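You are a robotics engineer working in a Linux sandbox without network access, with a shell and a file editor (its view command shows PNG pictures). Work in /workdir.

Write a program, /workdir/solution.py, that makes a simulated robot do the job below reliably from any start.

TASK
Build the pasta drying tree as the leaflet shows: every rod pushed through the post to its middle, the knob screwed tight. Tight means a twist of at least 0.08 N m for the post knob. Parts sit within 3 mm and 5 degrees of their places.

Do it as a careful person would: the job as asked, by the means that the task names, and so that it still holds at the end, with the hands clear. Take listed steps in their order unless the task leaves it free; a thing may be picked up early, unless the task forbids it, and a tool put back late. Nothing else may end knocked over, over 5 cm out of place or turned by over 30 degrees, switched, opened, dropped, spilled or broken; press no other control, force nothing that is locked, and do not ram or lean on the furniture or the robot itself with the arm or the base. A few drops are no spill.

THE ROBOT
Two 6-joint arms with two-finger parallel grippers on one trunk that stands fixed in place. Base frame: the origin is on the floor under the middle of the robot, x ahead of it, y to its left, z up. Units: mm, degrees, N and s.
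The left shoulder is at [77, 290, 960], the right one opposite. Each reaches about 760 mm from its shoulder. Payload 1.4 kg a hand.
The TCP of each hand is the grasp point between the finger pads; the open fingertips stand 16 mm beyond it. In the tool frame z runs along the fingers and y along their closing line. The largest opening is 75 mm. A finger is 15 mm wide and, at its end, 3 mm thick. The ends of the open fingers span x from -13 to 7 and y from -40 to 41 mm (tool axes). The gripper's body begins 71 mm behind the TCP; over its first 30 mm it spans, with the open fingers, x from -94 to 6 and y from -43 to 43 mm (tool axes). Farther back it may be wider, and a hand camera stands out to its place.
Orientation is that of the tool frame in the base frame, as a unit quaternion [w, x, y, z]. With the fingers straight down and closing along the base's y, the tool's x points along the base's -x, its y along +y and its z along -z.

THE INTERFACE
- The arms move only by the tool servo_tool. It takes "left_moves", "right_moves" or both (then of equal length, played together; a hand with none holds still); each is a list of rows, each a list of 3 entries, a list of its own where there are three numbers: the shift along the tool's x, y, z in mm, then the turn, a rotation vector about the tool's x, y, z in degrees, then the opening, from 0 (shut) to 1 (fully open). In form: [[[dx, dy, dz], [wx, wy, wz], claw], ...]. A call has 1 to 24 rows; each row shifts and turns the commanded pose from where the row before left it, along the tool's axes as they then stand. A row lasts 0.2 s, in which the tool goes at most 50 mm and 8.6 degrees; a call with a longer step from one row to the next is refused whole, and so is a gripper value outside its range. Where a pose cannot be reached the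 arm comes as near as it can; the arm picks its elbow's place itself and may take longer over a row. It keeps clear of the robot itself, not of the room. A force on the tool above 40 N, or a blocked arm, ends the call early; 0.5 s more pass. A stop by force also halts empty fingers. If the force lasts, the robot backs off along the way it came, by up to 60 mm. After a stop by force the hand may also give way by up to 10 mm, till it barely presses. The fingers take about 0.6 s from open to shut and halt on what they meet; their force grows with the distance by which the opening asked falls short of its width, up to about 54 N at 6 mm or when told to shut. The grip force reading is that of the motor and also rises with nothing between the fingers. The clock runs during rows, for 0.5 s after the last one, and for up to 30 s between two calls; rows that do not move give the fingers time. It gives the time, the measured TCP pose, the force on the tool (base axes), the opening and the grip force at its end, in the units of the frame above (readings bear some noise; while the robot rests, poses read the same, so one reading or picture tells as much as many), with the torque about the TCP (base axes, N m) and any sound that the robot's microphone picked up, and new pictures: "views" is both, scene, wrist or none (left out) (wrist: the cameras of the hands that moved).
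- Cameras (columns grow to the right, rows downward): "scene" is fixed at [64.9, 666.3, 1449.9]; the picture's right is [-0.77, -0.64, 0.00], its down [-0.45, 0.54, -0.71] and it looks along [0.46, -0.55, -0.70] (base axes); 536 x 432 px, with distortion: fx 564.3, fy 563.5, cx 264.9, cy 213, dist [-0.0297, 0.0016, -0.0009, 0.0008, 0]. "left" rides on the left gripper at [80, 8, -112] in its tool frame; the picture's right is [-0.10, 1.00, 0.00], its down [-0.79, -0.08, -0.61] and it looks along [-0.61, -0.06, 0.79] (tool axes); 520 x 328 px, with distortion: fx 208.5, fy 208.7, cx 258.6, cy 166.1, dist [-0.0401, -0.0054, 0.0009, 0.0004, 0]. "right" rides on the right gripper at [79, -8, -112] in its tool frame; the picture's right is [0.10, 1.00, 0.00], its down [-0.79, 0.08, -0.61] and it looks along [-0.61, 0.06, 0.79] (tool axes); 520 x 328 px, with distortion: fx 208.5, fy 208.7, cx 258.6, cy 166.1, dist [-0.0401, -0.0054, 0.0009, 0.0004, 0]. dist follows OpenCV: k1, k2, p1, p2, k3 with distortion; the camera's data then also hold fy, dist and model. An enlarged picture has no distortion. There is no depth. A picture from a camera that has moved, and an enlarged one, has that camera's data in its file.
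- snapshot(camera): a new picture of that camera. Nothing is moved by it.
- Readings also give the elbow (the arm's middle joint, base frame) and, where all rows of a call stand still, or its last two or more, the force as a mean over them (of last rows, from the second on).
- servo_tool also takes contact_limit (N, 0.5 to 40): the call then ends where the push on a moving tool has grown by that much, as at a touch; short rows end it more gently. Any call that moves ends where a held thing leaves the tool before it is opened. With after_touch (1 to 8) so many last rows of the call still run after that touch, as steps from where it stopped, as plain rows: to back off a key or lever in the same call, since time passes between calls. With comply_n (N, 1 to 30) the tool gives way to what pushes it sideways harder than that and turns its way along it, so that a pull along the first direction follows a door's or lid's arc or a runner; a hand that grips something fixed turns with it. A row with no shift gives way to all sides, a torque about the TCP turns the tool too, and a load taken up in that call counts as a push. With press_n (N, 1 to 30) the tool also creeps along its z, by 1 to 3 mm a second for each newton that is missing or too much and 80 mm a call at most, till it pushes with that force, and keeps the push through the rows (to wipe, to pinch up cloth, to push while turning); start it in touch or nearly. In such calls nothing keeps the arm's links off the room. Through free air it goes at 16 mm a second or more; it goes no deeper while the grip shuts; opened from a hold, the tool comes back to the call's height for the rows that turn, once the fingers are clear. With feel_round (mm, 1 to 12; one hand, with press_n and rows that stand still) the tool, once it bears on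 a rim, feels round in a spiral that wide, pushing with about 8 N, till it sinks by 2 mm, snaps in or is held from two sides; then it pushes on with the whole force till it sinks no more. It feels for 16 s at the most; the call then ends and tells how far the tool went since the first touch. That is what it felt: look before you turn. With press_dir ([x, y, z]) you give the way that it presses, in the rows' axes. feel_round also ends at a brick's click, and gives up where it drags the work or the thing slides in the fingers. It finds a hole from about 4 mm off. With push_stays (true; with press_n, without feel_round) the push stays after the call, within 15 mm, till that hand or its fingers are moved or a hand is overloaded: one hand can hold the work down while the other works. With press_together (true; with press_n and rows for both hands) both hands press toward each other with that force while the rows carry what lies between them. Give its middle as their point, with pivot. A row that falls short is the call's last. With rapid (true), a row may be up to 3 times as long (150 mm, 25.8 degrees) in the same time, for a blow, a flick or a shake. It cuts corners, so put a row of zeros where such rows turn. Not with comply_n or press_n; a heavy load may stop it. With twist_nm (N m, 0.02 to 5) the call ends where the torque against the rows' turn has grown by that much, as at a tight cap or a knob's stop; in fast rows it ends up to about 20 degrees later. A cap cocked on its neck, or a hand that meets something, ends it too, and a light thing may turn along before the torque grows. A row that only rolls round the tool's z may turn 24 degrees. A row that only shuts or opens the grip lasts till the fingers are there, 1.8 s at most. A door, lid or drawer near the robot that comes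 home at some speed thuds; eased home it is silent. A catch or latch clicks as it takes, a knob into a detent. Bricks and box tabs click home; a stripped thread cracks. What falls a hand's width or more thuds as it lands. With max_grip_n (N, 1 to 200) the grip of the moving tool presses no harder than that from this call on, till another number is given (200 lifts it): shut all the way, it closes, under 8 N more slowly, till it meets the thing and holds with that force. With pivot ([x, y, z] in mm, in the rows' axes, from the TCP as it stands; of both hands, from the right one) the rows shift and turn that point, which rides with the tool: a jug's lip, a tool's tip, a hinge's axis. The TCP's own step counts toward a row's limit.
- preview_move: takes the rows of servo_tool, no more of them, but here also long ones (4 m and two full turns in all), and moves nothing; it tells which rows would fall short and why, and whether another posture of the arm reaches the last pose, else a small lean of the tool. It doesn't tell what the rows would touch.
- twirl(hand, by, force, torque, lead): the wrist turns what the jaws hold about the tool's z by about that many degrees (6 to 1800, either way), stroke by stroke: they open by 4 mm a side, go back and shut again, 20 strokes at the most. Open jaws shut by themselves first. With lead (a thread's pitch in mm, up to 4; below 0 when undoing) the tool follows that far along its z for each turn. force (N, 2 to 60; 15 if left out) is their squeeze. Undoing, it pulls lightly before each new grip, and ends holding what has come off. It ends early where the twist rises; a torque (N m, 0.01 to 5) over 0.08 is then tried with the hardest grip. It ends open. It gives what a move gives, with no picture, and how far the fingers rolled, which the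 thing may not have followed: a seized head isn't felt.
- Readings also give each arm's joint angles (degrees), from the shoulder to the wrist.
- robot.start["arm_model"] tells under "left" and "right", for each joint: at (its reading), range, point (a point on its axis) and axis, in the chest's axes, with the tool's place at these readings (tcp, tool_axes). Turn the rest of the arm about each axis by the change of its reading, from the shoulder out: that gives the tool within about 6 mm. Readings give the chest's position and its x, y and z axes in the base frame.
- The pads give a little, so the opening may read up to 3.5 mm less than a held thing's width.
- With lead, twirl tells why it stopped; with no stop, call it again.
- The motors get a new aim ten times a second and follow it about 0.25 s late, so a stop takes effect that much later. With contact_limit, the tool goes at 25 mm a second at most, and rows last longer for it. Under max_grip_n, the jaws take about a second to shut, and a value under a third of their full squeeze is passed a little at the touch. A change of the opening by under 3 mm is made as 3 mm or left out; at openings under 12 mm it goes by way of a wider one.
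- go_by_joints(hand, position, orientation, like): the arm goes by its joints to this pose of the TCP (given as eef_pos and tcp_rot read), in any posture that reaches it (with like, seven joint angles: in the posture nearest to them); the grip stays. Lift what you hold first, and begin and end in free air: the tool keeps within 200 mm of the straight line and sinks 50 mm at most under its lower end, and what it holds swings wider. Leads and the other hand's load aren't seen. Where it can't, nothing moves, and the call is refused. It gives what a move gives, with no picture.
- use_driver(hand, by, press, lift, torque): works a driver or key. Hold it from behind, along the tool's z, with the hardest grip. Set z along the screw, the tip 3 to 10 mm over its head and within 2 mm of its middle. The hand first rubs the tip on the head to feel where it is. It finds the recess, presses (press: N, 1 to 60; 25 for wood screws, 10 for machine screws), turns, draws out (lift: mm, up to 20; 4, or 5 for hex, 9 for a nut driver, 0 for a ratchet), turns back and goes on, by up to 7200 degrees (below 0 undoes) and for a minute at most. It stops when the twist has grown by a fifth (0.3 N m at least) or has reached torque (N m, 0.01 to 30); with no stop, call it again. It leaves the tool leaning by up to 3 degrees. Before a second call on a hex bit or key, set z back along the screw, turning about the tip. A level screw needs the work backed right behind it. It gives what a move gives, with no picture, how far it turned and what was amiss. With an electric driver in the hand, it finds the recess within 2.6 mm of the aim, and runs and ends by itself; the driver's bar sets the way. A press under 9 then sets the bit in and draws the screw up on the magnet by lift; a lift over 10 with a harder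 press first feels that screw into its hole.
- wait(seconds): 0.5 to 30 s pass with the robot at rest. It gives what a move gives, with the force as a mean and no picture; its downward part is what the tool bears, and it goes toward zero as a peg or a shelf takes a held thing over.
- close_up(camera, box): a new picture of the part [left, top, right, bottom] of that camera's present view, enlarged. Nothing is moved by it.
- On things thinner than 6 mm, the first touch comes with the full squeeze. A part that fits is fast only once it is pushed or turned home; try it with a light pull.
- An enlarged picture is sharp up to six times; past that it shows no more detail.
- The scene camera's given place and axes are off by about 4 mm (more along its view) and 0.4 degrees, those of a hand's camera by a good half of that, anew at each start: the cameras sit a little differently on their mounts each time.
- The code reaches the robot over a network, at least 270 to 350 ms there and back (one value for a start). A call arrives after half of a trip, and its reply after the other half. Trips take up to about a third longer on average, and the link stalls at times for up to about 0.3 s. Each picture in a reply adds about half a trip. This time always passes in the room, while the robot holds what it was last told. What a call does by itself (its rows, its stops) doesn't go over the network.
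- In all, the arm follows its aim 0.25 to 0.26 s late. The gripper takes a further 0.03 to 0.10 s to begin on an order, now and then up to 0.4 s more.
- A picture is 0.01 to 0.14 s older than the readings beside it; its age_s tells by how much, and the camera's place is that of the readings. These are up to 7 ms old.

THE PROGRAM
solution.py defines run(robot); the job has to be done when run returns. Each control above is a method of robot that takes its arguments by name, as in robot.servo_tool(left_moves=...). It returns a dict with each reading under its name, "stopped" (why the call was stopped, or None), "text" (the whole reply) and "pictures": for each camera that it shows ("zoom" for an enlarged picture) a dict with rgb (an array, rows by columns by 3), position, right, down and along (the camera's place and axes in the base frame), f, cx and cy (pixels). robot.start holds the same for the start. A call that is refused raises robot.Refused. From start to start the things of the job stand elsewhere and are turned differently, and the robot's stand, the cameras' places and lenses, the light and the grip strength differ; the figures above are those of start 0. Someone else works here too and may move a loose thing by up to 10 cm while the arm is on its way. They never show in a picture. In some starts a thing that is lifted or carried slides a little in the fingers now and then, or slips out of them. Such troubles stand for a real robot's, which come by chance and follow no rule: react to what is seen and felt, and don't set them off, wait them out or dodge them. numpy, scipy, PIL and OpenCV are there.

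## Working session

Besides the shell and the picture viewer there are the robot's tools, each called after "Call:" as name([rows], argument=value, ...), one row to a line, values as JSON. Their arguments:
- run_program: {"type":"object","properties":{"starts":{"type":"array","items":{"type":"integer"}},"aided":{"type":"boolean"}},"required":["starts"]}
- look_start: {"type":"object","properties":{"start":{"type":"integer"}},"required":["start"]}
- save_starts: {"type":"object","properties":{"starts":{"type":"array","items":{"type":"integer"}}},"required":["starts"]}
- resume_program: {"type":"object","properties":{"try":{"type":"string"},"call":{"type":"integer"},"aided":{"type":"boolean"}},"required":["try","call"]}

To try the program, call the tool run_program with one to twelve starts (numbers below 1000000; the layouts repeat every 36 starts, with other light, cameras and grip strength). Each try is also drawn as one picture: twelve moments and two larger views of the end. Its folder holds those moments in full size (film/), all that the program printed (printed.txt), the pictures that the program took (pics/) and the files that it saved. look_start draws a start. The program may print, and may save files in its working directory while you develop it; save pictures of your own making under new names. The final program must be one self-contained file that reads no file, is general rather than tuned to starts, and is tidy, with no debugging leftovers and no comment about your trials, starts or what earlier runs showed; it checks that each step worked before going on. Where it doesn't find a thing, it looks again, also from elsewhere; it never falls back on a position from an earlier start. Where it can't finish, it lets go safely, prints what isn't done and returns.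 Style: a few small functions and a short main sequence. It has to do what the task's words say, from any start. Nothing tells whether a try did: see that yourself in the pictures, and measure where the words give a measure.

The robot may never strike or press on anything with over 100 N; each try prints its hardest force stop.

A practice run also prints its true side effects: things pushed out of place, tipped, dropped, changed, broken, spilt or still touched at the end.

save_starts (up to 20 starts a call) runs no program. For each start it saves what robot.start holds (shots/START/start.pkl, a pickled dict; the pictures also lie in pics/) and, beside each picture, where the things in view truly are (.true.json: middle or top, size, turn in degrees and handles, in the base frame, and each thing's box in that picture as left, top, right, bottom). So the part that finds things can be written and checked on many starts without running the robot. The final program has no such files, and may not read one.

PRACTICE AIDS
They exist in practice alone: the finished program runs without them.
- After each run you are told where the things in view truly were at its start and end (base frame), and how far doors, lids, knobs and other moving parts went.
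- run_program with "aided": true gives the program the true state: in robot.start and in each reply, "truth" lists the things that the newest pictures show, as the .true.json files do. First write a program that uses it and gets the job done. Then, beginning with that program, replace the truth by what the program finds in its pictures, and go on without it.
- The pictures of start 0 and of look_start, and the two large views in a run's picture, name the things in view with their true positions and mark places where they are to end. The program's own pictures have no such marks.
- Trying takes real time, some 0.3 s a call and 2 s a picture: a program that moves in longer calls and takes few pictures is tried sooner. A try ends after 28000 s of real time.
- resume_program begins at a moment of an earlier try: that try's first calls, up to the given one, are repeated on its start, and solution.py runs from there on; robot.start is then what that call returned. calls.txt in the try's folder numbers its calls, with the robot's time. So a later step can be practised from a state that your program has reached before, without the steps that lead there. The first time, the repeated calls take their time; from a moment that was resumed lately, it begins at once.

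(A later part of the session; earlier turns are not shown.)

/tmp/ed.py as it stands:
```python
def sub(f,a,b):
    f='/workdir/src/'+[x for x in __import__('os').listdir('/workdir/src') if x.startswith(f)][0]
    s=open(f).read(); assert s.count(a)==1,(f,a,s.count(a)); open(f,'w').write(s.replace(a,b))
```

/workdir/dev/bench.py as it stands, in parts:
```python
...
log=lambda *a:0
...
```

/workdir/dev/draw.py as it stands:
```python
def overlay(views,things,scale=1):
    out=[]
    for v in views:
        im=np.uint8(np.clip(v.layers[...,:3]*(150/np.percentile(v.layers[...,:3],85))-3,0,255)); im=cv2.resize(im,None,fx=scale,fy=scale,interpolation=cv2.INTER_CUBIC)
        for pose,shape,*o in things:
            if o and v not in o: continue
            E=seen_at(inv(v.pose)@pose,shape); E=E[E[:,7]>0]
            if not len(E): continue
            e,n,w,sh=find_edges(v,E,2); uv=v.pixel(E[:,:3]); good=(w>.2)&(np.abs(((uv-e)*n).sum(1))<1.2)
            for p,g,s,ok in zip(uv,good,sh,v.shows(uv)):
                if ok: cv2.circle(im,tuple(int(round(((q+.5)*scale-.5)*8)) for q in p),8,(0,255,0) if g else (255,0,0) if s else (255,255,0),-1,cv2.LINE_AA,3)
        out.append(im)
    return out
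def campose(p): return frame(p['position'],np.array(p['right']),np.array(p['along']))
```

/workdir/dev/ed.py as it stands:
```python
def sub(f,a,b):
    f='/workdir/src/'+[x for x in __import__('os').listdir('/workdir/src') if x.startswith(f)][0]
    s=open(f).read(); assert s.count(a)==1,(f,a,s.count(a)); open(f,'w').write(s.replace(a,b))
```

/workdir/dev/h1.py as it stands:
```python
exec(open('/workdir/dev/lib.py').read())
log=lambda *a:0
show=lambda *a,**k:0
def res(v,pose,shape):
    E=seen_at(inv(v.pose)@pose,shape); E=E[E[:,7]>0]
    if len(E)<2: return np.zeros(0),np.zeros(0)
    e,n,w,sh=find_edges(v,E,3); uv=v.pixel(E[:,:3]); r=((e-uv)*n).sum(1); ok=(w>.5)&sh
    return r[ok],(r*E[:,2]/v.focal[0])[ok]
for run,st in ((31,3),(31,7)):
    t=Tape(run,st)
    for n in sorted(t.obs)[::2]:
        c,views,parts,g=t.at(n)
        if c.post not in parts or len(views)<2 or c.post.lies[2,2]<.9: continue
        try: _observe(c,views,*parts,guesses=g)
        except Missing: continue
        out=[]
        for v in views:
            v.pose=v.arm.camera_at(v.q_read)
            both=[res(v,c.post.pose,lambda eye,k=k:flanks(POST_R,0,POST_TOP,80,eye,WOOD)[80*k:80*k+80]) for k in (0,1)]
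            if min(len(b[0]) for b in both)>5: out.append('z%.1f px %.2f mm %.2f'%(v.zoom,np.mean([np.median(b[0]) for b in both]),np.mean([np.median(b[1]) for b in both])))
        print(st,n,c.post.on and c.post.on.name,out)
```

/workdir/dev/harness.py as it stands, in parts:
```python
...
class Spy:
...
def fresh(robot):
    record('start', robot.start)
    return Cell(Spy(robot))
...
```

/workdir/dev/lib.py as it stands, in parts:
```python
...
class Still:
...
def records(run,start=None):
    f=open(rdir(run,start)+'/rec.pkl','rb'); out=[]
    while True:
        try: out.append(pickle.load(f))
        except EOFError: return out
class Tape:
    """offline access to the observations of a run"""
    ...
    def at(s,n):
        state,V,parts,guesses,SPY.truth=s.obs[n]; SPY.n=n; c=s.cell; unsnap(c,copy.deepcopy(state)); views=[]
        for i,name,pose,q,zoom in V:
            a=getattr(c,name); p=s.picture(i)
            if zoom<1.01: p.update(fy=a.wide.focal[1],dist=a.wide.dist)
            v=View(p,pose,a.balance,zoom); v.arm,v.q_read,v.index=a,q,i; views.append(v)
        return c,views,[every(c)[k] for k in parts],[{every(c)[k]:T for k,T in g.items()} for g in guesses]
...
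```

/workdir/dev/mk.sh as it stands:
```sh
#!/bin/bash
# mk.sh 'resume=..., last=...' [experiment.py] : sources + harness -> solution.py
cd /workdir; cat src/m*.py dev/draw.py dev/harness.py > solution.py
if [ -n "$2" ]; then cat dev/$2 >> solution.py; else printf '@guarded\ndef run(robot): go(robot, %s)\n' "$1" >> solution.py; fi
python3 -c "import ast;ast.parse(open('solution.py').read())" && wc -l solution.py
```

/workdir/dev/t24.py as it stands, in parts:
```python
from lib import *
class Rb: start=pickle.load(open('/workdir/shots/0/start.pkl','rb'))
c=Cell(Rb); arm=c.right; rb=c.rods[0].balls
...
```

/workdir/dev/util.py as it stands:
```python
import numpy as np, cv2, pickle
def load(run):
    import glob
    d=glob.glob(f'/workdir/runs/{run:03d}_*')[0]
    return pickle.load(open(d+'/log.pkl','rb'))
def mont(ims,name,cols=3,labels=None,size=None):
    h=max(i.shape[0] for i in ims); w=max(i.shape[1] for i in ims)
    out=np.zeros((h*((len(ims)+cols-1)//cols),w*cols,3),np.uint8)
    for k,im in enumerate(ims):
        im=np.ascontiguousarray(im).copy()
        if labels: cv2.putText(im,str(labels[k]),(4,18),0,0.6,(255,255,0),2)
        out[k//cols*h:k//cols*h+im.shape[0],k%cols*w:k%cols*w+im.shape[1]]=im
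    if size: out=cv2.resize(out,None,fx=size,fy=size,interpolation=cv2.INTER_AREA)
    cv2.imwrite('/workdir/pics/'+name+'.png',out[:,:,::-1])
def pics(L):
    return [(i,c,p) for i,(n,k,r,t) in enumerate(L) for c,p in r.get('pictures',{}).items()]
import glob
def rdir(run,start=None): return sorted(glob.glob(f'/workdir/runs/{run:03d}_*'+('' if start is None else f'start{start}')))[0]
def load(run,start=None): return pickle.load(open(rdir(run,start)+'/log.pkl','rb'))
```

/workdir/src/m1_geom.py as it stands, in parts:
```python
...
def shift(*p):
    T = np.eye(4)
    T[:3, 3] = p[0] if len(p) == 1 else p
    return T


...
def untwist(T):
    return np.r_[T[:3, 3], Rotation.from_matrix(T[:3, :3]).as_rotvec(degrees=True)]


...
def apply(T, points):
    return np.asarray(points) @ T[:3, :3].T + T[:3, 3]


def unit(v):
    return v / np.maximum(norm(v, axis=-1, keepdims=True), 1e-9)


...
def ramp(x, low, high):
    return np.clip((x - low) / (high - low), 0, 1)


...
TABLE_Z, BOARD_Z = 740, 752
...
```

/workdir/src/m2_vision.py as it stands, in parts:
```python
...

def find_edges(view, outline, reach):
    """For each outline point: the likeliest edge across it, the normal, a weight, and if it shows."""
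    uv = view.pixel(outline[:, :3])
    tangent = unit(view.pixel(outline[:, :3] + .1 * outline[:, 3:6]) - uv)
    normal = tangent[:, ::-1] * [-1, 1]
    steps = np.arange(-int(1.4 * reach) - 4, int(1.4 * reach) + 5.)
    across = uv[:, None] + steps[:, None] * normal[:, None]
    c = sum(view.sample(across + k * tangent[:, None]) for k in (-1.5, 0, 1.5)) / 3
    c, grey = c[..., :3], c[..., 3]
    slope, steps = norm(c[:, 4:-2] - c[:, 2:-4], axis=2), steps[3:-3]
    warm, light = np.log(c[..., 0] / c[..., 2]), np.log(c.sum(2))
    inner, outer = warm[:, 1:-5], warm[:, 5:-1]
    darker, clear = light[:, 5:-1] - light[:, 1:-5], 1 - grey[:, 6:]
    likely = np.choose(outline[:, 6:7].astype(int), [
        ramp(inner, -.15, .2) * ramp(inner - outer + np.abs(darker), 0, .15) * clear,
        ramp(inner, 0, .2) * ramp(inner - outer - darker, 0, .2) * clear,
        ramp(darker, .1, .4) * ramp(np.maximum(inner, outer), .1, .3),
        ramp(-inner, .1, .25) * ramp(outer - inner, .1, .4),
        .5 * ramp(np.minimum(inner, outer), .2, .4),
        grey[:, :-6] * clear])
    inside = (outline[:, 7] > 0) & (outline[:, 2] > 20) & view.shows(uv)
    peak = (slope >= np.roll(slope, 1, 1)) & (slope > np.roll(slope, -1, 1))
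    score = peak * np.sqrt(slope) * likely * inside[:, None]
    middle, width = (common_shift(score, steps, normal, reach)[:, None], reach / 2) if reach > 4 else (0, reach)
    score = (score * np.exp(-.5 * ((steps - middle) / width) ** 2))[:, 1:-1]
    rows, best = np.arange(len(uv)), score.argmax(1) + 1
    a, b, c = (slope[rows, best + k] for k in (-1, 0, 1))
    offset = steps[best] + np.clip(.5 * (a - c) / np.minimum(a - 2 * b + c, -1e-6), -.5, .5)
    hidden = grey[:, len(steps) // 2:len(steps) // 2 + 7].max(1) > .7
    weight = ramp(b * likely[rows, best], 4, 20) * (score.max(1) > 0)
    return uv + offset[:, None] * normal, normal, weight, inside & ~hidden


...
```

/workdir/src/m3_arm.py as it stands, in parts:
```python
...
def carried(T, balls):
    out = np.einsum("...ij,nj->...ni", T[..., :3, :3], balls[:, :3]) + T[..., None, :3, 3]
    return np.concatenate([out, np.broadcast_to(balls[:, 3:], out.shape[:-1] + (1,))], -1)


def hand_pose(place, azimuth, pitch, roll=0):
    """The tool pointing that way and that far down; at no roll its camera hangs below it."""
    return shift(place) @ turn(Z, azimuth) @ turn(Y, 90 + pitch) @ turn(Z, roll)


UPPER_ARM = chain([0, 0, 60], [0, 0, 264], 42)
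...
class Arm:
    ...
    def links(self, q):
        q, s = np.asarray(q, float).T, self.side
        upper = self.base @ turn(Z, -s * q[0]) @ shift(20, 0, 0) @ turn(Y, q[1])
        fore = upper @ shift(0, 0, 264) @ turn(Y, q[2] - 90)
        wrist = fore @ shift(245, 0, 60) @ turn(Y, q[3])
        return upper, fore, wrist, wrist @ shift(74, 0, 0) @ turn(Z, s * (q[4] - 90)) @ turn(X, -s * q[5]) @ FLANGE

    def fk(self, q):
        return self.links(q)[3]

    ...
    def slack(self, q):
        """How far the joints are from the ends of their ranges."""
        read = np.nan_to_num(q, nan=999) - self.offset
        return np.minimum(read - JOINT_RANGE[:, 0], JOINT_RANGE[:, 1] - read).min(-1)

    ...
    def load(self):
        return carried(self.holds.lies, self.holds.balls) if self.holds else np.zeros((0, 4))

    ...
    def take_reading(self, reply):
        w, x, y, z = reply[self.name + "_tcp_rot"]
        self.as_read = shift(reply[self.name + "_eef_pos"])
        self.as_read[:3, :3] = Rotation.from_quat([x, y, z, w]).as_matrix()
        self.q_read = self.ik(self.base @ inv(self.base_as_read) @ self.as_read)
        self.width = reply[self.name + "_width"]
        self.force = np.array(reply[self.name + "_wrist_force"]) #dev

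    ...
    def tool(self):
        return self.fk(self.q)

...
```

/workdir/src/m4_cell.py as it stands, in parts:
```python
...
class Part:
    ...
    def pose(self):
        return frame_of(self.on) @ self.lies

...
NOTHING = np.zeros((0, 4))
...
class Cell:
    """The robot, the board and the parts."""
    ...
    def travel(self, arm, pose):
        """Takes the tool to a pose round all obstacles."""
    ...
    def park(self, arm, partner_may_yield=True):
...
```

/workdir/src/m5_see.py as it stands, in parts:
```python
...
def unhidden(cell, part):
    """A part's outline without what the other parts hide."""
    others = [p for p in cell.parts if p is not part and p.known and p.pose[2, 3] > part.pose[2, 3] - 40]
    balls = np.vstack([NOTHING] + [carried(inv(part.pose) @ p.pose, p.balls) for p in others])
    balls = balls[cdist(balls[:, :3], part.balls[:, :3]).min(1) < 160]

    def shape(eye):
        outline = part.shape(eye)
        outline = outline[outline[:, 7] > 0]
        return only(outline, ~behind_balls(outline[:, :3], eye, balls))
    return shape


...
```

View /workdir/pics/a.png

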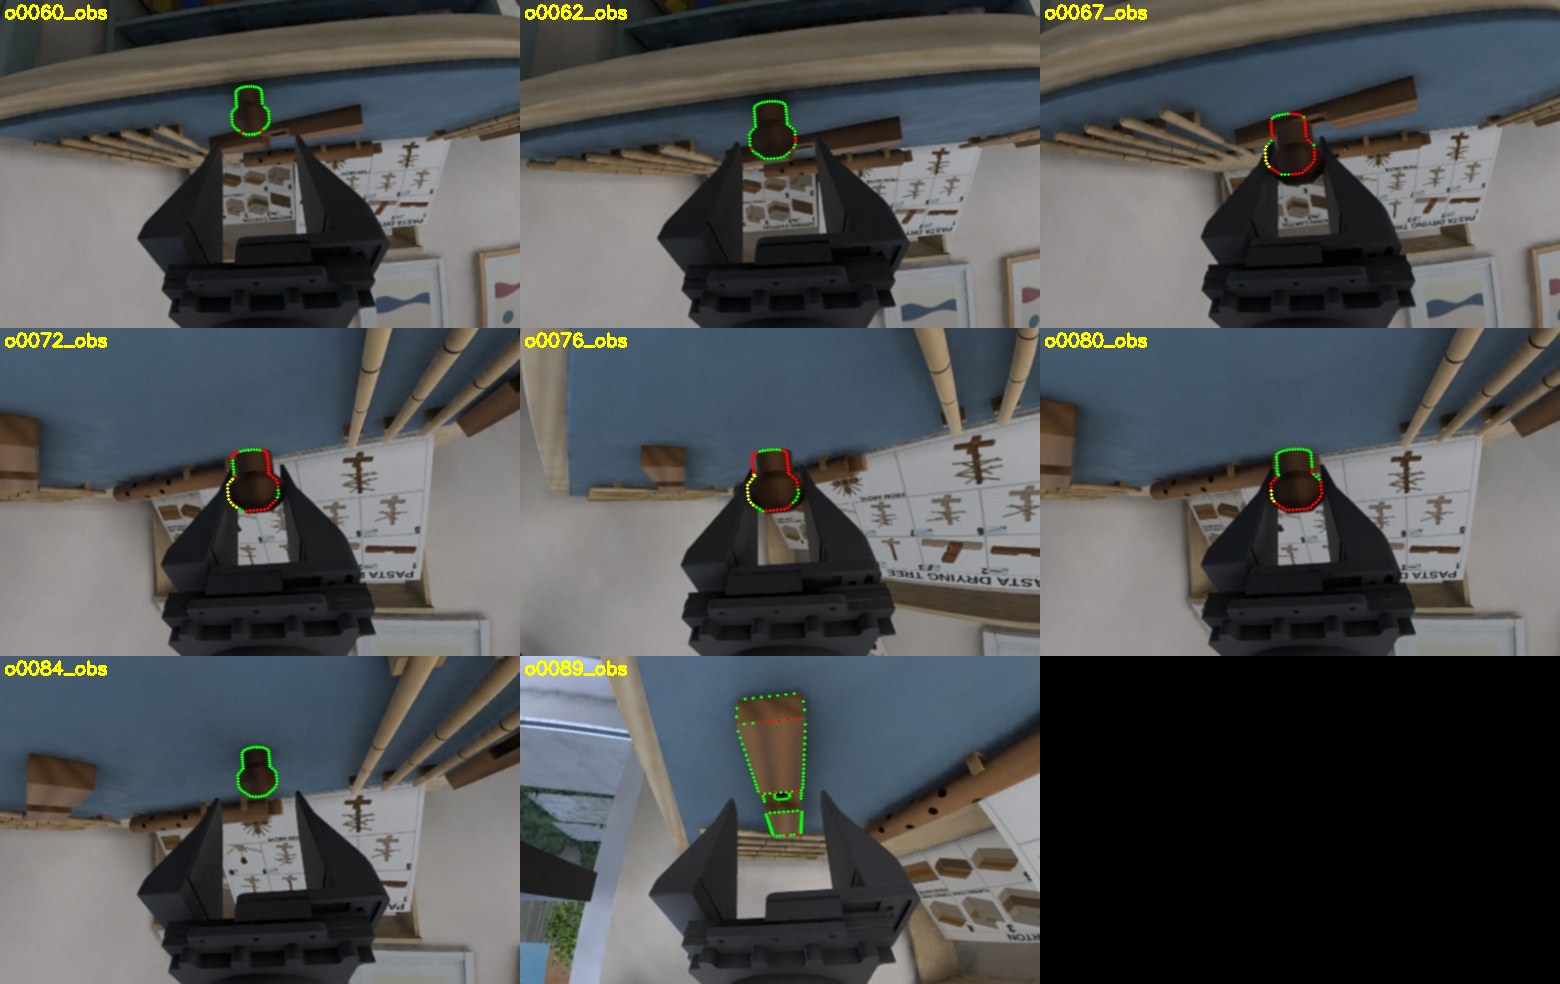

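```bash
cd /workdir; cp -r src old/src_031; python3 - <<'E'
exec(open('dev/ed.py').read())
sub('m2','''    warm, light = np.log(c[..., 0] / c[..., 2]), np.log(c.sum(2))
    inner, outer = warm[:, 1:-5], warm[:, 5:-1]
    darker, clear = light[:, 5:-1] - light[:, 1:-5], 1 - grey[:, 6:]
''','''    warm, red, light = np.log([c[..., 0] / c[..., 2], c[..., 0] / c[..., 1], c.mean(2)])
    inner, outer = warm[:, 1:-5], warm[:, 5:-1]
    darker, paler, clear = light[:, 5:-1] - light[:, 1:-5], red[:, 5:-1] - red[:, 1:-5], 1 - grey[:, 6:]
''')
sub('m2','ramp(inner, 0, .2) * ramp(inner - outer - darker, 0, .2) * clear','ramp(inner, 0, .2) * ramp(np.max([inner - outer, -darker, 2 * paler], 0), 0, .2) * clear')
sub('m2','''    hidden = grey[:, len(steps) // 2:len(steps) // 2 + 7].max(1) > .7
''','''    offset += GAMMA_BIAS * np.tanh(darker[rows, best])
    near = slice(len(steps) // 2, len(steps) // 2 + 7)
    hidden = (grey[:, near].max(1) > .7) | (light[:, near].max(1) < np.log(40))
''')
sub('m2','def find_edges(','GAMMA_BIAS = .3    # pixels by which a blurred edge seems to lie on its dark side\n\n\ndef find_edges(')
sub('m5','''    others = [p for p in cell.parts if p is not part and p.known and p.pose[2, 3] > part.pose[2, 3] - 40]
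    balls = np.vstack([NOTHING] + [carried(inv(part.pose) @ p.pose, p.balls) for p in others])
''','''    balls = np.vstack([NOTHING] + [carried(p.pose, p.balls) for p in cell.parts if p is not part and p.known])
    balls = carried(inv(part.pose), balls[balls[:, 2] > apply(part.pose, part.balls[:, :3])[:, 2].min() - 30])
''')
E
python3 dev/h1.py | awk 'NR%2' ; python3 dev/bench.py 31:3:0:383 31:7 31:15 31:0 | tail -70 | cut -c1-250
```

```text
3 165 pair of feet ['z1.0 px 0.01 mm 0.01', 'z1.0 px -0.05 mm -0.06']
3 196 None ['z1.0 px -0.10 mm -0.03', 'z1.0 px -0.09 mm -0.08', 'z2.9 px 0.04 mm 0.01']
3 214 None ['z1.0 px -0.14 mm -0.07', 'z1.0 px 0.01 mm 0.00', 'z2.5 px 0.05 mm 0.02']
3 233 None ['z1.0 px -0.10 mm -0.05', 'z1.0 px 0.09 mm 0.08', 'z2.4 px 0.19 mm 0.07']
3 252 None ['z1.0 px -0.08 mm -0.04', 'z1.0 px -0.12 mm -0.09', 'z2.5 px 0.17 mm 0.06']
3 274 None ['z1.0 px -0.10 mm -0.05', 'z1.0 px -0.07 mm -0.06', 'z2.5 px -0.07 mm -0.02']
3 314 None ['z1.0 px -0.30 mm -0.28', 'z3.1 px -0.11 mm -0.05']
3 349 None ['z1.0 px -0.47 mm -0.29', 'z1.0 px -0.26 mm -0.18', 'z3.0 px -0.03 mm -0.01']
3 379 None ['z1.0 px -0.05 mm -0.03', 'z1.0 px -0.26 mm -0.21', 'z2.7 px -0.01 mm -0.02']
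7 225 None ['z1.0 px -0.02 mm -0.01', 'z1.0 px -0.03 mm -0.01', 'z1.8 px 0.01 mm -0.00']
7 250 None ['z1.0 px -0.01 mm -0.00', 'z1.0 px -0.11 mm -0.06', 'z2.0 px -0.04 mm -0.01']
7 269 None ['z1.0 px -0.29 mm -0.21', 'z1.6 px -0.54 mm -0.23']
7 285 None ['z1.0 px -0.23 mm -0.09', 'z1.0 px -0.26 mm -0.20', 'z1.6 px -0.54 mm -0.24']
7 301 None ['z1.0 px -0.23 mm -0.09', 'z1.0 px -0.22 mm -0.15', 'z1.5 px -0.40 mm -0.18']
7 320 None ['z1.0 px -0.12 mm -0.06', 'z1.0 px -0.24 mm -0.17', 'z1.5 px -0.36 mm -0.16']
7 341 None ['z1.0 px -0.15 mm -0.07', 'z1.0 px -0.13 mm -0.08', 'z1.5 px -0.13 mm -0.06']
7 358 None ['z1.0 px -0.17 mm -0.07', 'z1.0 px -0.13 mm -0.07', 'z1.5 px -0.17 mm -0.07']
(31, 3) 64  ['lowe'] ['46/81'] [-0.2  2.3  0.6] 25
(31, 15) 67  ['knob'] ['17/30'] [ 7.4 -3.8 -5.3] 25
(31, 15) 72 MISSING ['knob'] ['17/43'] [ 4.4 -4.7 -3.3] 25
{'lowe': array([57., 69., 77.]), 'cros': array([66., 69., 82.]), 'post': array([65., 74., 90.]), 'pair': array([78., 80., 85.]), 'rod': array([71., 78., 87.]), 'knob': array([40., 61., 92.])}
rel rms [0.78, 1.02, 0.65] cpu 0.18 tries 3.0 173
```

```bash
cd /workdir; python3 dev/bench.py -v 31:7:160:205 31:15:59:85 | cut -c1-150; cat dev/dry.py
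```

```text
(31, 7) 163  ['post'] ['78/82'] [ 1.  -0.5  3.4] 1
(31, 7) 171  ['pair', 'post'] ['324/365', '188/199'] [ 0.9  3.1 -1.1] 1
(31, 7) 176  ['pair', 'post'] ['280/361', '197/217'] [ 0.7  4.4 -2.2] 25
(31, 7) 180  ['pair', 'post'] ['273/347', '184/209'] [ 0.2  2.1 -1.1] 25
(31, 7) 185  ['pair', 'post'] ['295/337', '187/208'] [ 0.7  0.2 -0. ] 11
(31, 7) 190  ['pair', 'post'] ['317/377', '180/207'] [ 1.1  0.7 -0. ] 1
(31, 7) 194  ['pair', 'post'] ['296/347', '165/191'] [-0.   0.6  0. ] 1
(31, 7) 198  ['pair', 'post'] ['269/312', '146/170'] [ 1.3  0.8 -0.1] 1
(31, 7) 203  ['pair', 'post'] ['184/200', '181/194'] [0.4 0.6 0.5] 1
(31, 15) 60  ['knob'] ['50/56'] [ 5.2 -2.  -0. ] 1
(31, 15) 62  ['knob'] ['53/56'] [ 5.2 -0.1  0. ] 1
(31, 15) 67  ['knob'] ['17/30'] [ 7.4 -3.8 -5.3] 25
(31, 15) 72 MISSING ['knob'] ['17/43'] [ 4.4 -4.7 -3.3] 25
(31, 15) 76  ['knob'] ['25/39'] [ 4.3  2.  -3.5] 18
(31, 15) 80  ['knob'] ['23/45'] [  5.6   2.  -11.7] 25
(31, 15) 84  ['knob'] ['58/58'] [ 5.6 -3.7 -0. ] 1
{'post': array([86., 86., 90.]), 'pair': array([78., 78., 86.]), 'knob': array([40., 46., 64.])}
rel rms [0.79, 2.11, 0.96] cpu 0.46 tries 10.2 16
# kinematic dry run of the planner: dry.py START...
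exec(open('/workdir/dev/lib.py').read())
import time
VERB='-v' in sys.argv
def log(*a):
    if a[0]=='TROUBLE': print(a[1],[l.split(' in ')[-1] for l in a[2].split(chr(10)) if 'File' in l])
    elif VERB: print(*a)
def play(self,path,**k):
    path=np.asarray(path); cell=CELL_; 
    if self.slack(path).min()<0: print('   slack',self.name,self.slack(path).min().round(1),traceback.extract_stack(limit=3)[0].name)
    other=self.partner.bulk(); g=min(gap(self.balls(q,load=self.load),other) for q in path[::3])
    if g<8: print('   near partner',round(g),[(f.name,f.lineno) for f in traceback.extract_stack(limit=4)[:2]],self.tool[:3,3],self.partner.tool[:3,3])
    self.goal=self.q_read=path[-1]-self.offset; STAT['rows']+=len(path); STAT['calls']+=1
Arm.play=play; Arm.confirm=lambda s:None; Arm.look=lambda s,at=None:STAT.update(pics=STAT['pics']+1)
def set_fingers(s,o,**k):
    s.opening=o; s.width=o
    if o==0: s.width=min((p for p in CELL_.parts if p.known),key=lambda p:gap(carried(p.pose,p.balls),np.r_[s.tool[:3,3],0][None])).width-1
Arm.set_fingers=set_fingers
def observe(cell,views,*parts,guesses=()):
    if cell.knob in parts and cell.knob.on is cell.post:
        cell.knob.lies=shift(0,0,POST_TOP); cell.post.lies=cell.post.lies@turn(Z,-30)
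_tt=turn_tree
def turn_tree(cell,angle): STAT['turns'].append(angle); _tt(cell,angle)
_sa=set_aside
def set_aside(cell,part,*a): STAT['aside'].append(part.name); _sa(cell,part,*a)
_f=fetch
def fetch(cell,part,g,goals):
    goal=_f(cell,part,g,goals); a=part.on
    STAT['merits'].append('%s%d'%(a.name[0],uses_of(cell,part,g,[goal])[0].merit)); return goal
_r=Cell.route
def route(self,arm,goal,margin=22):
    try: return _r(self,arm,goal,margin)
    except Trouble:
        print('   q',arm.q,goal,arm.tool[:3,3],arm.fk(goal)[:3,3],'partner',arm.partner.tool[:3,3])
        for q in (arm.q,goal): print('   room',*[self.clearance(arm,q,ob,load=l) for l in (NOTHING,arm.load) for ob in (NOTHING,self.things(),arm.partner.bulk())])
        raise
Cell.route=route
for s in [int(a) for a in sys.argv[1:] if a!='-v']:
    t0=time.time(); STAT=dict(rows=0,calls=0,pics=0,turns=[],aside=[],merits=[])
    cell=CELL_=Cell(Spy(Still(pickle.load(open(f'/workdir/shots/{s}/start.pkl','rb'))))); SPY.truth=[]
    cell.board=true_board(s); x,y=cell.board[:2,3]
    cell.post.put(cell.board @ CRADLE)
    for rod, place in zip(cell.rods, RACK): rod.put(cell.board @ place)
    T={t['name']:t for t in start_truth(s)}
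    for p,n in ((cell.lower,'lower foot'),(cell.cross,'cross foot'),(cell.knob,'post knob')):
        t=T.get(n,dict(centre=[x-100,y-100,771],yaw=0)); p.put(shift(t['centre'])@turn(Z,t['yaw'])@shift(0,0,-19*(p is cell.knob)))
    for name,step in STEPS[1:]:
        log('==',name)
        if not attempt(cell,step): print('FAILED',name); break
    withdraw(cell)
    print(s,cell.board[:2,3].round(),untwist(cell.site)[[0,1,5]].round(),int(time.time()-t0),'s',STAT,flush=True)
```

```bash
cd /workdir; cat > dev/h2.py <<'E'
exec(open('/workdir/dev/lib.py').read())
t=Tape(31,15); ims=[]
for n in (62,67,72,80):
    c,views,parts,g=t.at(n); a=c.left; k=c.knob
    print(n,untwist(a.tool),'knob in tool',untwist(inv(a.tool)@k.pose),[x['centre'] for x in SPY.truth if 'knob' in x['name']])
    im=overlay(views,[(k.pose,k.shape)],3)[0]; ims.append(np.uint8(np.clip(im[250:700,500:1000]*1.6,0,255)))
for n in range(61,68): print(n,t.calls[n][0],t.calls[n][2].get('left_eef_pos'),t.calls[n][2].get('left_width'))
mont(ims,'a',4)
E
python3 dev/h2.py
```

```text
62 [354.8 -75.2 793.4  -0.1 132.7   1.1] knob in tool [  20.5   -6.6   38.7   -0.1 -132.7   -1. ] [[363.0, -79.0, 771.0]]
67 [372.1 -68.6 824.8   1.  133.7   3. ] knob in tool [  15.9   -6.1   14.5   -0.5 -132.9   -1.9] [[365.0, -70.0, 822.0]]
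72 [511.  214.6 819.4  18.3 131.8  -5.4] knob in tool [  15.9   -6.1   14.5   -0.5 -132.9   -1.9] [[505.0, 214.0, 820.0]]
80 [516.5 193.8 817.7  15.8 131.9  -4.6] knob in tool [  15.9   -6.1   14.5   -0.5 -132.9   -1.9] [[510.0, 194.0, 819.0]]
61 servo_tool [355.5, -74.8, 792.1] 54.0
62 snapshot None None
63 servo_tool [371.9, -73.9, 777.7] 54.0
64 servo_tool [368.8, -77.9, 774.8] 54.0
65 servo_tool [369.5, -73.4, 773.8] 32.2
66 servo_tool [372.5, -68.2, 825.1] 32.2
67 snapshot None None
```

View /workdir/pics/a.png

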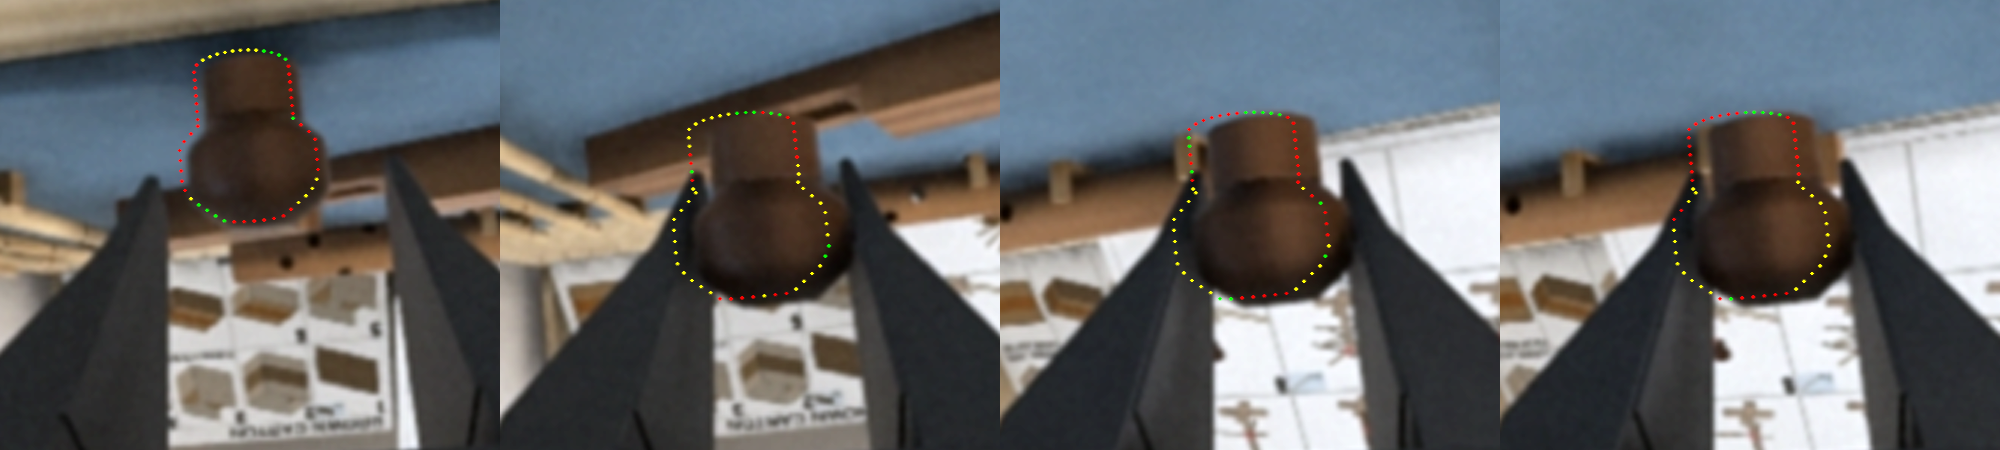

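```bash
cd /workdir; grep -h "robot's body" runs/0[23]*/log.txt | wc -l; grep "robot's body" runs/03*/log.txt | cut -c1-200 | sed 's/hand out of reach, approached as far as the arm can//' | head -20; cat > dev/h3.py <<'E'
exec(open('/workdir/dev/lib.py').read())
for key in [(30,0),(30,15),(30,16),(30,3),(31,0),(31,15),(31,3),(31,7)]:
    R=records(*key); st=[r for r in R if r[0]=='start'][0][1]; cell=Cell(Spy(Still(st)))
    for r in R:
        if r[0]=='call' and 'left_eef_pos' in r[4]:
            txt=r[4]['text']
            for a in cell.arms:
                if a.name+'_moves' in r[3] or r[3].get('hand')==a.name:
                    a.take_reading(r[4]); b=a.balls(a.q); up=len(UPPER_ARM); d=b[up:,0]-b[up:,3]; k=np.argmin(d+np.maximum(0,np.abs(b[up:,1])-200))
                    hit="robot's body" in txt
                    if hit or d[k]<95 and abs(b[up+k,1])<150: print(key,r[1],a.name,'HIT' if hit else '',r[2][:5],k,b[up+k],d[k].round(),a.tool[:3,3])
E
python3 dev/h3.py | head -40
```

```text
12
runs/030_start15/log.txt:[59]    said ["left : row 16 (row 16: the arm would meet the robot's body; short by 7.0 mm and 1.0 degrees)", "left joints a
runs/030_start16/log.txt:[174]    said ["left : row 3 (row 3: the arm would meet the robot's body; short by 11.0 mm and 0.0 degrees)", "left joints a
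runs/031_start15/log.txt:[59]    said ["left : row 17 (row 17: the arm would meet the robot's body; short by 4.0 mm and 0.0 degrees)"]
runs/031_start7/log.txt:[201]    said ["left : row 5 (row 5: the arm would meet the robot's body; short by 10.0 mm and 0.0 degrees)"]
runs/031_start7/log.txt:[204]    said ["left : row 5 (row 5: the arm would meet the robot's body; short by 6.0 mm and 2.0 degrees)"]
runs/031_start7/log.txt:[205]    said ["left : row 1 (row 1: the arm would meet the robot's body; short by 20.0 mm and 3.0 degrees)"]
runs/031_start7/log.txt:[412]    said ["right : row 2 (row 2: the arm would meet the robot's body; short by 4.0 mm and 0.0 degrees)"]
runs/031_start7/log.txt:[423]    said ["left : row 1 (row 1: the arm would meet the robot's body; short by 9.0 mm and 1.0 degrees)"]
runs/031_start7/log.txt:[425]    said ["left : row 1 (row 1: the arm would meet the robot's body; short by 5.0 mm and 0.0 degrees)"]
runs/031_start7/log.txt:[426]    said ["left : row 1 (row 1: the arm would meet the robot's body; short by 11.0 mm and 0.0 degrees)"]
runs/031_start7/log.txt:[427]    said ["left : row 1 (row 1: the arm would meet the robot's body; short by 10.0 mm and 0.0 degrees)"]
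runs/031_start7/log.txt:[428]    said ["left : row 1 (row 1: the arm would meet the robot's body; short by 11.0 mm and 0.0 degrees)"]
(30, 0) 197 right  go_by 0 [ 115.4  -97.1 1142.9   42. ] 73.0 [336.1  63.8 871.1]
(30, 15) 59 left HIT servo 0 [ 132.9  150.1 1179.5   42. ] 91.0 [324.  -60.2 815.5]
(30, 16) 174 left HIT servo 0 [ 112.7  211.7 1210.6   42. ] 71.0 [297.5  19.3 846. ]
(31, 0) 104 right  servo 0 [ 132.2 -137.2 1171.4   42. ] 90.0 [312.6  69.7 818.3]
(31, 0) 105 right  servo 0 [ 134.  -131.6 1166.9   42. ] 92.0 [318.6  81.3 815.7]
(31, 0) 106 right  go_by 0 [ 134.  -131.6 1166.9   42. ] 92.0 [318.6  81.4 815.8]
(31, 15) 59 left HIT servo 0 [ 132.7  141.8 1174.4   42. ] 91.0 [323.4 -72.6 818.2]
(31, 3) 85 right  servo 0 [ 122.2  -77.5 1118.6   42. ] 80.0 [336.2  86.5 857.7]
(31, 3) 86 right  servo 0 [ 135.5  -83.7 1121.2   42. ] 93.0 [363.2  67.9 847.9]
(31, 3) 87 right  go_by 0 [ 135.7  -83.6 1120.9   42. ] 94.0 [363.5  67.8 848.1]
(31, 7) 195 left  servo 0 [ 135.1  147.4 1177.2   42. ] 93.0 [358.2  -0.2 842.6]
(31, 7) 199 left  servo 0 [ 135.9  145.9 1176.    42. ] 94.0 [358.3  -0.1 842.2]
(31, 7) 200 left  servo 0 [ 135.3  146.4 1176.5   42. ] 93.0 [357.3  -0.4 841.7]
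(31, 7) 201 left HIT servo 0 [ 108.5  156.3 1188.8   42. ] 67.0 [311.6   3.8 848.9]
(31, 7) 204 left HIT servo 1 [ 114.5  188.8 1197.9   42. ] 72.0 [319.3  38.4 856. ]
(31, 7) 205 left HIT servo 1 [ 114.6  188.8 1198.    42. ] 73.0 [319.6  38.8 855.7]
(31, 7) 412 right HIT servo 0 [ 100.4 -260.2 1221.4   42. ] 58.0 [ 283.5 -139.8  813.7]
(31, 7) 420 left  servo 0 [ 128.6  133.6 1170.    42. ] 87.0 [ 259.8 -124.6  818.8]
(31, 7) 421 left  go_by 0 [ 128.4  133.4 1169.9   42. ] 86.0 [ 259.3 -124.1  817.9]
(31, 7) 423 left HIT servo 0 [ 130.3  130.4 1167.2   42. ] 88.0 [ 259.8 -122.3  811.4]
(31, 7) 425 left HIT servo 0 [ 130.1  130.5 1167.3   42. ] 88.0 [ 259.8 -122.4  811.5]
(31, 7) 426 left HIT servo 0 [ 130.1  130.4 1167.3   42. ] 88.0 [ 259.9 -122.5  811.6]
(31, 7) 427 left HIT servo 0 [ 130.1  130.4 1167.2   42. ] 88.0 [ 259.9 -122.6  811.6]
(31, 7) 428 left HIT servo 0 [ 130.1  130.4 1167.2   42. ] 88.0 [ 259.9 -122.6  811.6]
(31, 7) 430 left  servo 26 [  -8.6  103.7 1153.8   22. ] -31.0 [  94.7   22.5 1085.9]
(31, 7) 434 left  servo 26 [  21.7  133.  1170.4   22. ] -0.0 [ 126.9   55.5 1101.2]
```

```bash
cd /workdir; cat > dev/e20.py <<'E'
@guarded
def run(robot):
    cell = fresh(robot); rng = np.random.default_rng(1); out = []
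    for arm in cell.arms:
        cell.board = shift(400, 0, BOARD_Z); cell.park(arm.partner)
    arm = cell.left; cell.park(arm)
    cell.travel(cell.right, hand_pose([300, -420, 1015], -30, 80))
    cell.travel(arm, hand_pose([400, 200, 950], 0, 70))
    while len(out) < 420:
        x, y, z, az, pitch, roll = rng.uniform((400, -200, 790, -110, -10, -110), (430, 330, 1150, 100, 100, 110))
        way = unit(np.array([-1, rng.uniform(-.8, .3), 0]))
        poses = [hand_pose(np.array([x, y, z]) + 14 * k * way, az, pitch, roll) for k in range(21)]
        q = list(itertools.takewhile(lambda q: arm.slack(q) > 1, map(arm.ik, poses)))
        if len(q) < 8: continue
        q = list(np.linspace(arm.q, q[0], 4)[1:-1]) + q
        T = [arm.aim] + [arm.fk(a) for a in q]
        rows = [[v[:3].tolist(), v[3:].tolist(), 1] for v in (untwist(inv(a) @ b) for a, b in zip(T, T[1:]))]
        try: r = robot.preview_move(left_moves=rows)
        except robot.Refused as e: log(e); continue
        out.append((np.array(q), r['text']))
    pickle.dump(out, open('body.pkl', 'wb'))
E
dev/mk.sh '' e20.py
```

```text
1981 solution.py
```

Call:
run_program(starts=[0], aided=true)

```text
start 0: the program ran to its end; ended at 10 s after 4 calls; force stops 0; side effects: none; picture: runs/032_start0/film.png
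truly, at the start (base frame, mm): lower foot middle [411.0, 28.0, 764.0], turned 4.0 degrees; cross foot middle [450.0, 241.0, 764.0], turned 10.0 degrees; drilled post middle [622.0, 46.0, 774.0], turned -138.0 degrees; drying rod middle [488.0, 398.0, 765.0], turned -1.0 degrees; drying rod middle [487.0, 358.0, 765.0], turned -1.0 degrees; drying rod middle [487.0, 318.0, 765.0], turned -1.0 degrees; drying rod middle [482.0, -152.0, 765.0], turned -1.0 degrees; drying rod middle [481.0, -192.0, 765.0], turned -1.0 degrees; drying rod middle [481.0, -232.0, 765.0], turned -1.0 degrees; drying rod middle [480.0, -272.0, 765.0], turned -1.0 degrees; drying rod middle [480.0, -312.0, 765.0], turned -1.0 degrees; post knob middle [397.0, -80.0, 771.0], turned 164.0 degrees; dowel board middle [484.0, 43.0, 757.0], turned -91.0 degrees
truly, at the end (base frame, mm): lower foot middle [411.0, 28.0, 764.0], turned 4.0 degrees; cross foot middle [450.0, 241.0, 764.0], turned 10.0 degrees; drilled post middle [622.0, 46.0, 774.0], turned -138.0 degrees; drying rod middle [488.0, 398.0, 765.0], turned -1.0 degrees; drying rod middle [487.0, 358.0, 765.0], turned -1.0 degrees; drying rod middle [487.0, 318.0, 765.0], turned -1.0 degrees; drying rod middle [482.0, -152.0, 765.0], turned -1.0 degrees; drying rod middle [481.0, -192.0, 765.0], turned -1.0 degrees; drying rod middle [481.0, -232.0, 765.0], turned -1.0 degrees; drying rod middle [480.0, -272.0, 765.0], turned -1.0 degrees; drying rod middle [480.0, -312.0, 765.0], turned -1.0 degrees; post knob middle [397.0, -80.0, 771.0], turned 164.0 degrees; dowel board middle [484.0, 43.0, 757.0], turned -91.0 degrees
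```

```bash
cd /workdir; tail -8 runs/032*/log.txt
```

```text
         ~^^^^^^^
  File "solution.py", line 1967, in run
    cell.travel(cell.right, hand_pose([300, -420, 1015], -30, 80))
    ~~~~~~~~~~~^^^^^^^^^^^^^^^^^^^^^^^^^^^^^^^^^^^^^^^^^^^^^^^^^^^
  File "solution.py", line 888, in travel
    raise Trouble(f"out of the {arm.name} arm's reach")
<run_path>.Trouble: out of the right arm's reach
```

```bash
cd /workdir; sed -i 's/    cell.travel(cell.right, hand_pose(\[300, -420, 1015\], -30, 80))//' dev/e20.py; dev/mk.sh '' e20.py
```

```text
1981 solution.py
```

Call:
run_program(starts=[0], aided=true)

```text
start 0: the program ran to its end; ended at 183 s after 426 calls; force stops 0; side effects: none; picture: runs/033_start0/film.png
truly, at the start (base frame, mm): lower foot middle [411.0, 28.0, 764.0], turned 4.0 degrees; cross foot middle [450.0, 241.0, 764.0], turned 10.0 degrees; drilled post middle [622.0, 46.0, 774.0], turned -138.0 degrees; drying rod middle [488.0, 398.0, 765.0], turned -1.0 degrees; drying rod middle [487.0, 358.0, 765.0], turned -1.0 degrees; drying rod middle [487.0, 318.0, 765.0], turned -1.0 degrees; drying rod middle [482.0, -152.0, 765.0], turned -1.0 degrees; drying rod middle [481.0, -192.0, 765.0], turned -1.0 degrees; drying rod middle [481.0, -232.0, 765.0], turned -1.0 degrees; drying rod middle [480.0, -272.0, 765.0], turned -1.0 degrees; drying rod middle [480.0, -312.0, 765.0], turned -1.0 degrees; post knob middle [397.0, -80.0, 771.0], turned 164.0 degrees; dowel board middle [484.0, 43.0, 757.0], turned -91.0 degrees
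truly, at the end (base frame, mm): lower foot middle [411.0, 28.0, 764.0], turned 4.0 degrees; cross foot middle [450.0, 241.0, 764.0], turned 10.0 degrees; drilled post middle [622.0, 46.0, 774.0], turned -138.0 degrees; drying rod middle [488.0, 398.0, 765.0], turned -1.0 degrees; drying rod middle [487.0, 358.0, 765.0], turned -1.0 degrees; drying rod middle [487.0, 318.0, 765.0], turned -1.0 degrees; drying rod middle [482.0, -152.0, 765.0], turned -1.0 degrees; drying rod middle [481.0, -192.0, 765.0], turned -1.0 degrees; drying rod middle [481.0, -232.0, 765.0], turned -1.0 degrees; drying rod middle [480.0, -272.0, 765.0], turned -1.0 degrees; drying rod middle [480.0, -312.0, 765.0], turned -1.0 degrees; post knob middle [397.0, -80.0, 771.0], turned 164.0 degrees; dowel board middle [484.0, 43.0, 757.0], turned -91.0 degrees; drying tree leaflet middle [810.0, 208.0, 873.0], turned -86.0 degrees
```

```bash
cd /workdir; cat > dev/h4.py <<'E'
exec(open('/workdir/dev/lib.py').read())
import re
out=pickle.load(open('/workdir/runs/033_start0/body.pkl','rb'))
st=pickle.load(open('/workdir/shots/0/start.pkl','rb')); cell=Cell(Spy(Still(st))); a=cell.left
print(collections.Counter(re.sub(r'[\d.]+','',m) for q,t in out for m in re.findall(r'row \d+: ([^;)]*)',t)))
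print([t for q,t in out if 'body' in t][0][:600])
H=[];OK=[]
for q,t in out:
    m=re.findall(r'row (\d+): ([^;)]*); short by ([\d.]+)',t)
    if not m: OK+=list(q[2:]); continue
    k=int(m[0][0])-1
    OK+=list(q[2:k])
    if 'body' in m[0][1] and k>2: H.append((q[k],float(m[0][2])))
print(len(H),len(OK))
for q,s in H[:25]:
    T=a.fk(q); L=a.links(q); print(q,s,'tcp',T[:3,3],'elbow',L[1][:3,3],'wrist',L[2][:3,3])
pickle.dump((H,OK),open('/tmp/body.pkl','wb'))
E
python3 dev/h4.py
```

```text
Counter({"the arm would meet the robot's body": 150, 'the arm would meet the other arm': 18})
left hand would fall short: row 11, 12, 13, 14, 15, 16, 17, 18, 19, 20, 21, 22, 23 (row 11: the arm would meet the robot's body; short by 17.0 mm and 0.0 degrees; no clear posture reaches the last pose from here)
150 7140
[ 40.9  31.  153.3 -57.2  78.8  78.3] 17.0 tcp [294.   -1.5 792.1] elbow [ 178.   197.7 1186.2] wrist [209.1 170.7 937.4]
[ 74.    5.  147.4 -34.7 117.1  -3.5] 14.0 tcp [241.1 -48.7 892.2] elbow [  71.9  258.5 1223. ] wrist [ 117.8   98.3 1033.7]
[ 67.   -0.1 146.4  -9.6  79.5 -73.7] 4.0 tcp [212.7 -31.3 866.6] elbow [  67.6  282.1 1224. ] wrist [ 140.2  110.9 1053.5]
[  2.3   6.3 147.6  33.2  96.8   8.8] 7.0 tcp [198.1 307.5 796.1] elbow [ 109.1  298.  1222.4] wrist [ 270.6  291.5 1028.7]
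[ 54.9 -13.  158.3  -3.2  84.8  18.1] 16.0 tcp [187.7  68.7 835.9] elbow [  37.4  332.1 1217.3] wrist [ 145.9  177.8 1049.8]
[ 68.4  61.8  98.3 -69.8 124.  -21.7] 6.0 tcp [ 378.3 -213.6  832.5] elbow [ 153.2   65.1 1084.7] wrist [204.7 -64.7 874.7]
[-42.6 -65.9 150.7  33.8   9.5  -3.4] 7.0 tcp [ 235.4  239.  1061.2] elbow [-102.7  150.5 1067.8] wrist [  73.   311.9 1149.6]
[ 58.9  -3.1 155.3 -15.5 121.4  -0.2] 12.0 tcp [283.8  97.3 847.8] elbow [  62.9  295.2 1223.6] wrist [ 149.4  151.9 1034.9]
[ 40.9 -14.3 167.3 -26.2  81.   -0.7] 14.0 tcp [258.2  94.9 846.8] elbow [  25.8  329.6 1215.8] wrist [ 150.4  221.9 1024.7]
[ -1.2 -18.6 142.9  60.4  86.2 -19.2] 6.0 tcp [170.7 305.7 885.1] elbow [  -4.1  298.7 1210.2] wrist [ 232.   303.5 1121.7]
[ 39.8 -37.3 151.4  60.3 100.2 -24.5] 12.0 tcp [160.7 278.  887.6] elbow [ -47.6  389.6 1170. ] wrist [ 143.1  230.8 1124.8]
[ 26.8 -42.6 159.4  51.2  98.2 -60.6] 17.0 tcp [189.7 303.4 864.7] elbow [ -81.4  371.6 1154.5] wrist [ 137.7  260.6 1097.3]
[ 77.8  34.4  84.6  60.9  90.  -68.5] 9.0 tcp [184.1 -78.9 871.3] elbow [  95.8  134.9 1177.9] wrist [ 147.5 -103.  1111.7]
[ 63.5  15.3 113.7  48.   93.   70.2] 5.0 tcp [171.6   3.1 864.3] elbow [ 100.   219.8 1214.7] wrist [ 201.9   15.7 1107. ]
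[ 69.4  -8.7 164.6 -28.9 117.6  77.2] 8.0 tcp [209.6  12.7 868.6] elbow [  53.   318.5 1221. ] wrist [ 107.5  173.8 1021.7]
[-45.9  18.  141.8  64.6  41.5 -50.8] 8.0 tcp [186.  283.5 871.4] elbow [ 130.7  373.  1211.1] wrist [ 228.7  474.1 1001.8]
[ 67.1  18.  120.   37.2 101.1 -19.3] 12.0 tcp [214.9  52.9 832.1] elbow [  99.5  206.5 1211.1] wrist [ 180.8   14.5 1069.1]
[ 64.1  20.3 116.4  35.5  98.  103.6] 7.0 tcp [202.9 -38.6 829.9] elbow [ 108.6  199.8 1207.7] wrist [ 201.     9.1 1070.8]
[ 78.2  41.8  82.8  50.8 121.   63. ] 7.0 tcp [ 198.9 -111.3  829.5] elbow [ 100.   108.1 1156.8] wrist [ 148.2 -122.7 1067.1]
[ 10.  -28.2 158.3  40.9  94.2  92. ] 5.0 tcp [212.9 240.8 841.1] elbow [ -43.2  318.2 1192.6] wrist [ 179.5  279.  1080.9]
[ 53.5  -1.8 169.6 -15.1 113.1 -48.2] 13.0 tcp [252.5 200.4 793.5] elbow [  66.9  290.7 1223.9] wrist [132.8 201.8 997.2]
[ 56.4   7.3 146.4  14.1 106.1  -4.8] 16.0 tcp [224.3 142.5 792. ] elbow [  89.6  255.4 1221.9] wrist [ 179.4  120.3 1028.8]
[ 98.4   0.3 133.9 -16.5 128.1 -35.3] 4.0 tcp [ 124.  -103.8  976.8] elbow [  56.9  278.8 1224. ] wrist [  24.9   63.6 1096.3]
[ 65.9   6.5 133.5  25.4 109.7  87.7] 5.0 tcp [201.4  19.7 835.1] elbow [  80.5  254.3 1222.3] wrist [ 163.5   68.6 1073. ]
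[ 29.1 -45.4 143.3  75.1 118.6  62.5] 4.0 tcp [162.4 295.1 931.7] elbow [ -86.8  381.6 1145.4] wrist [ 132.5  259.7 1171. ]
```

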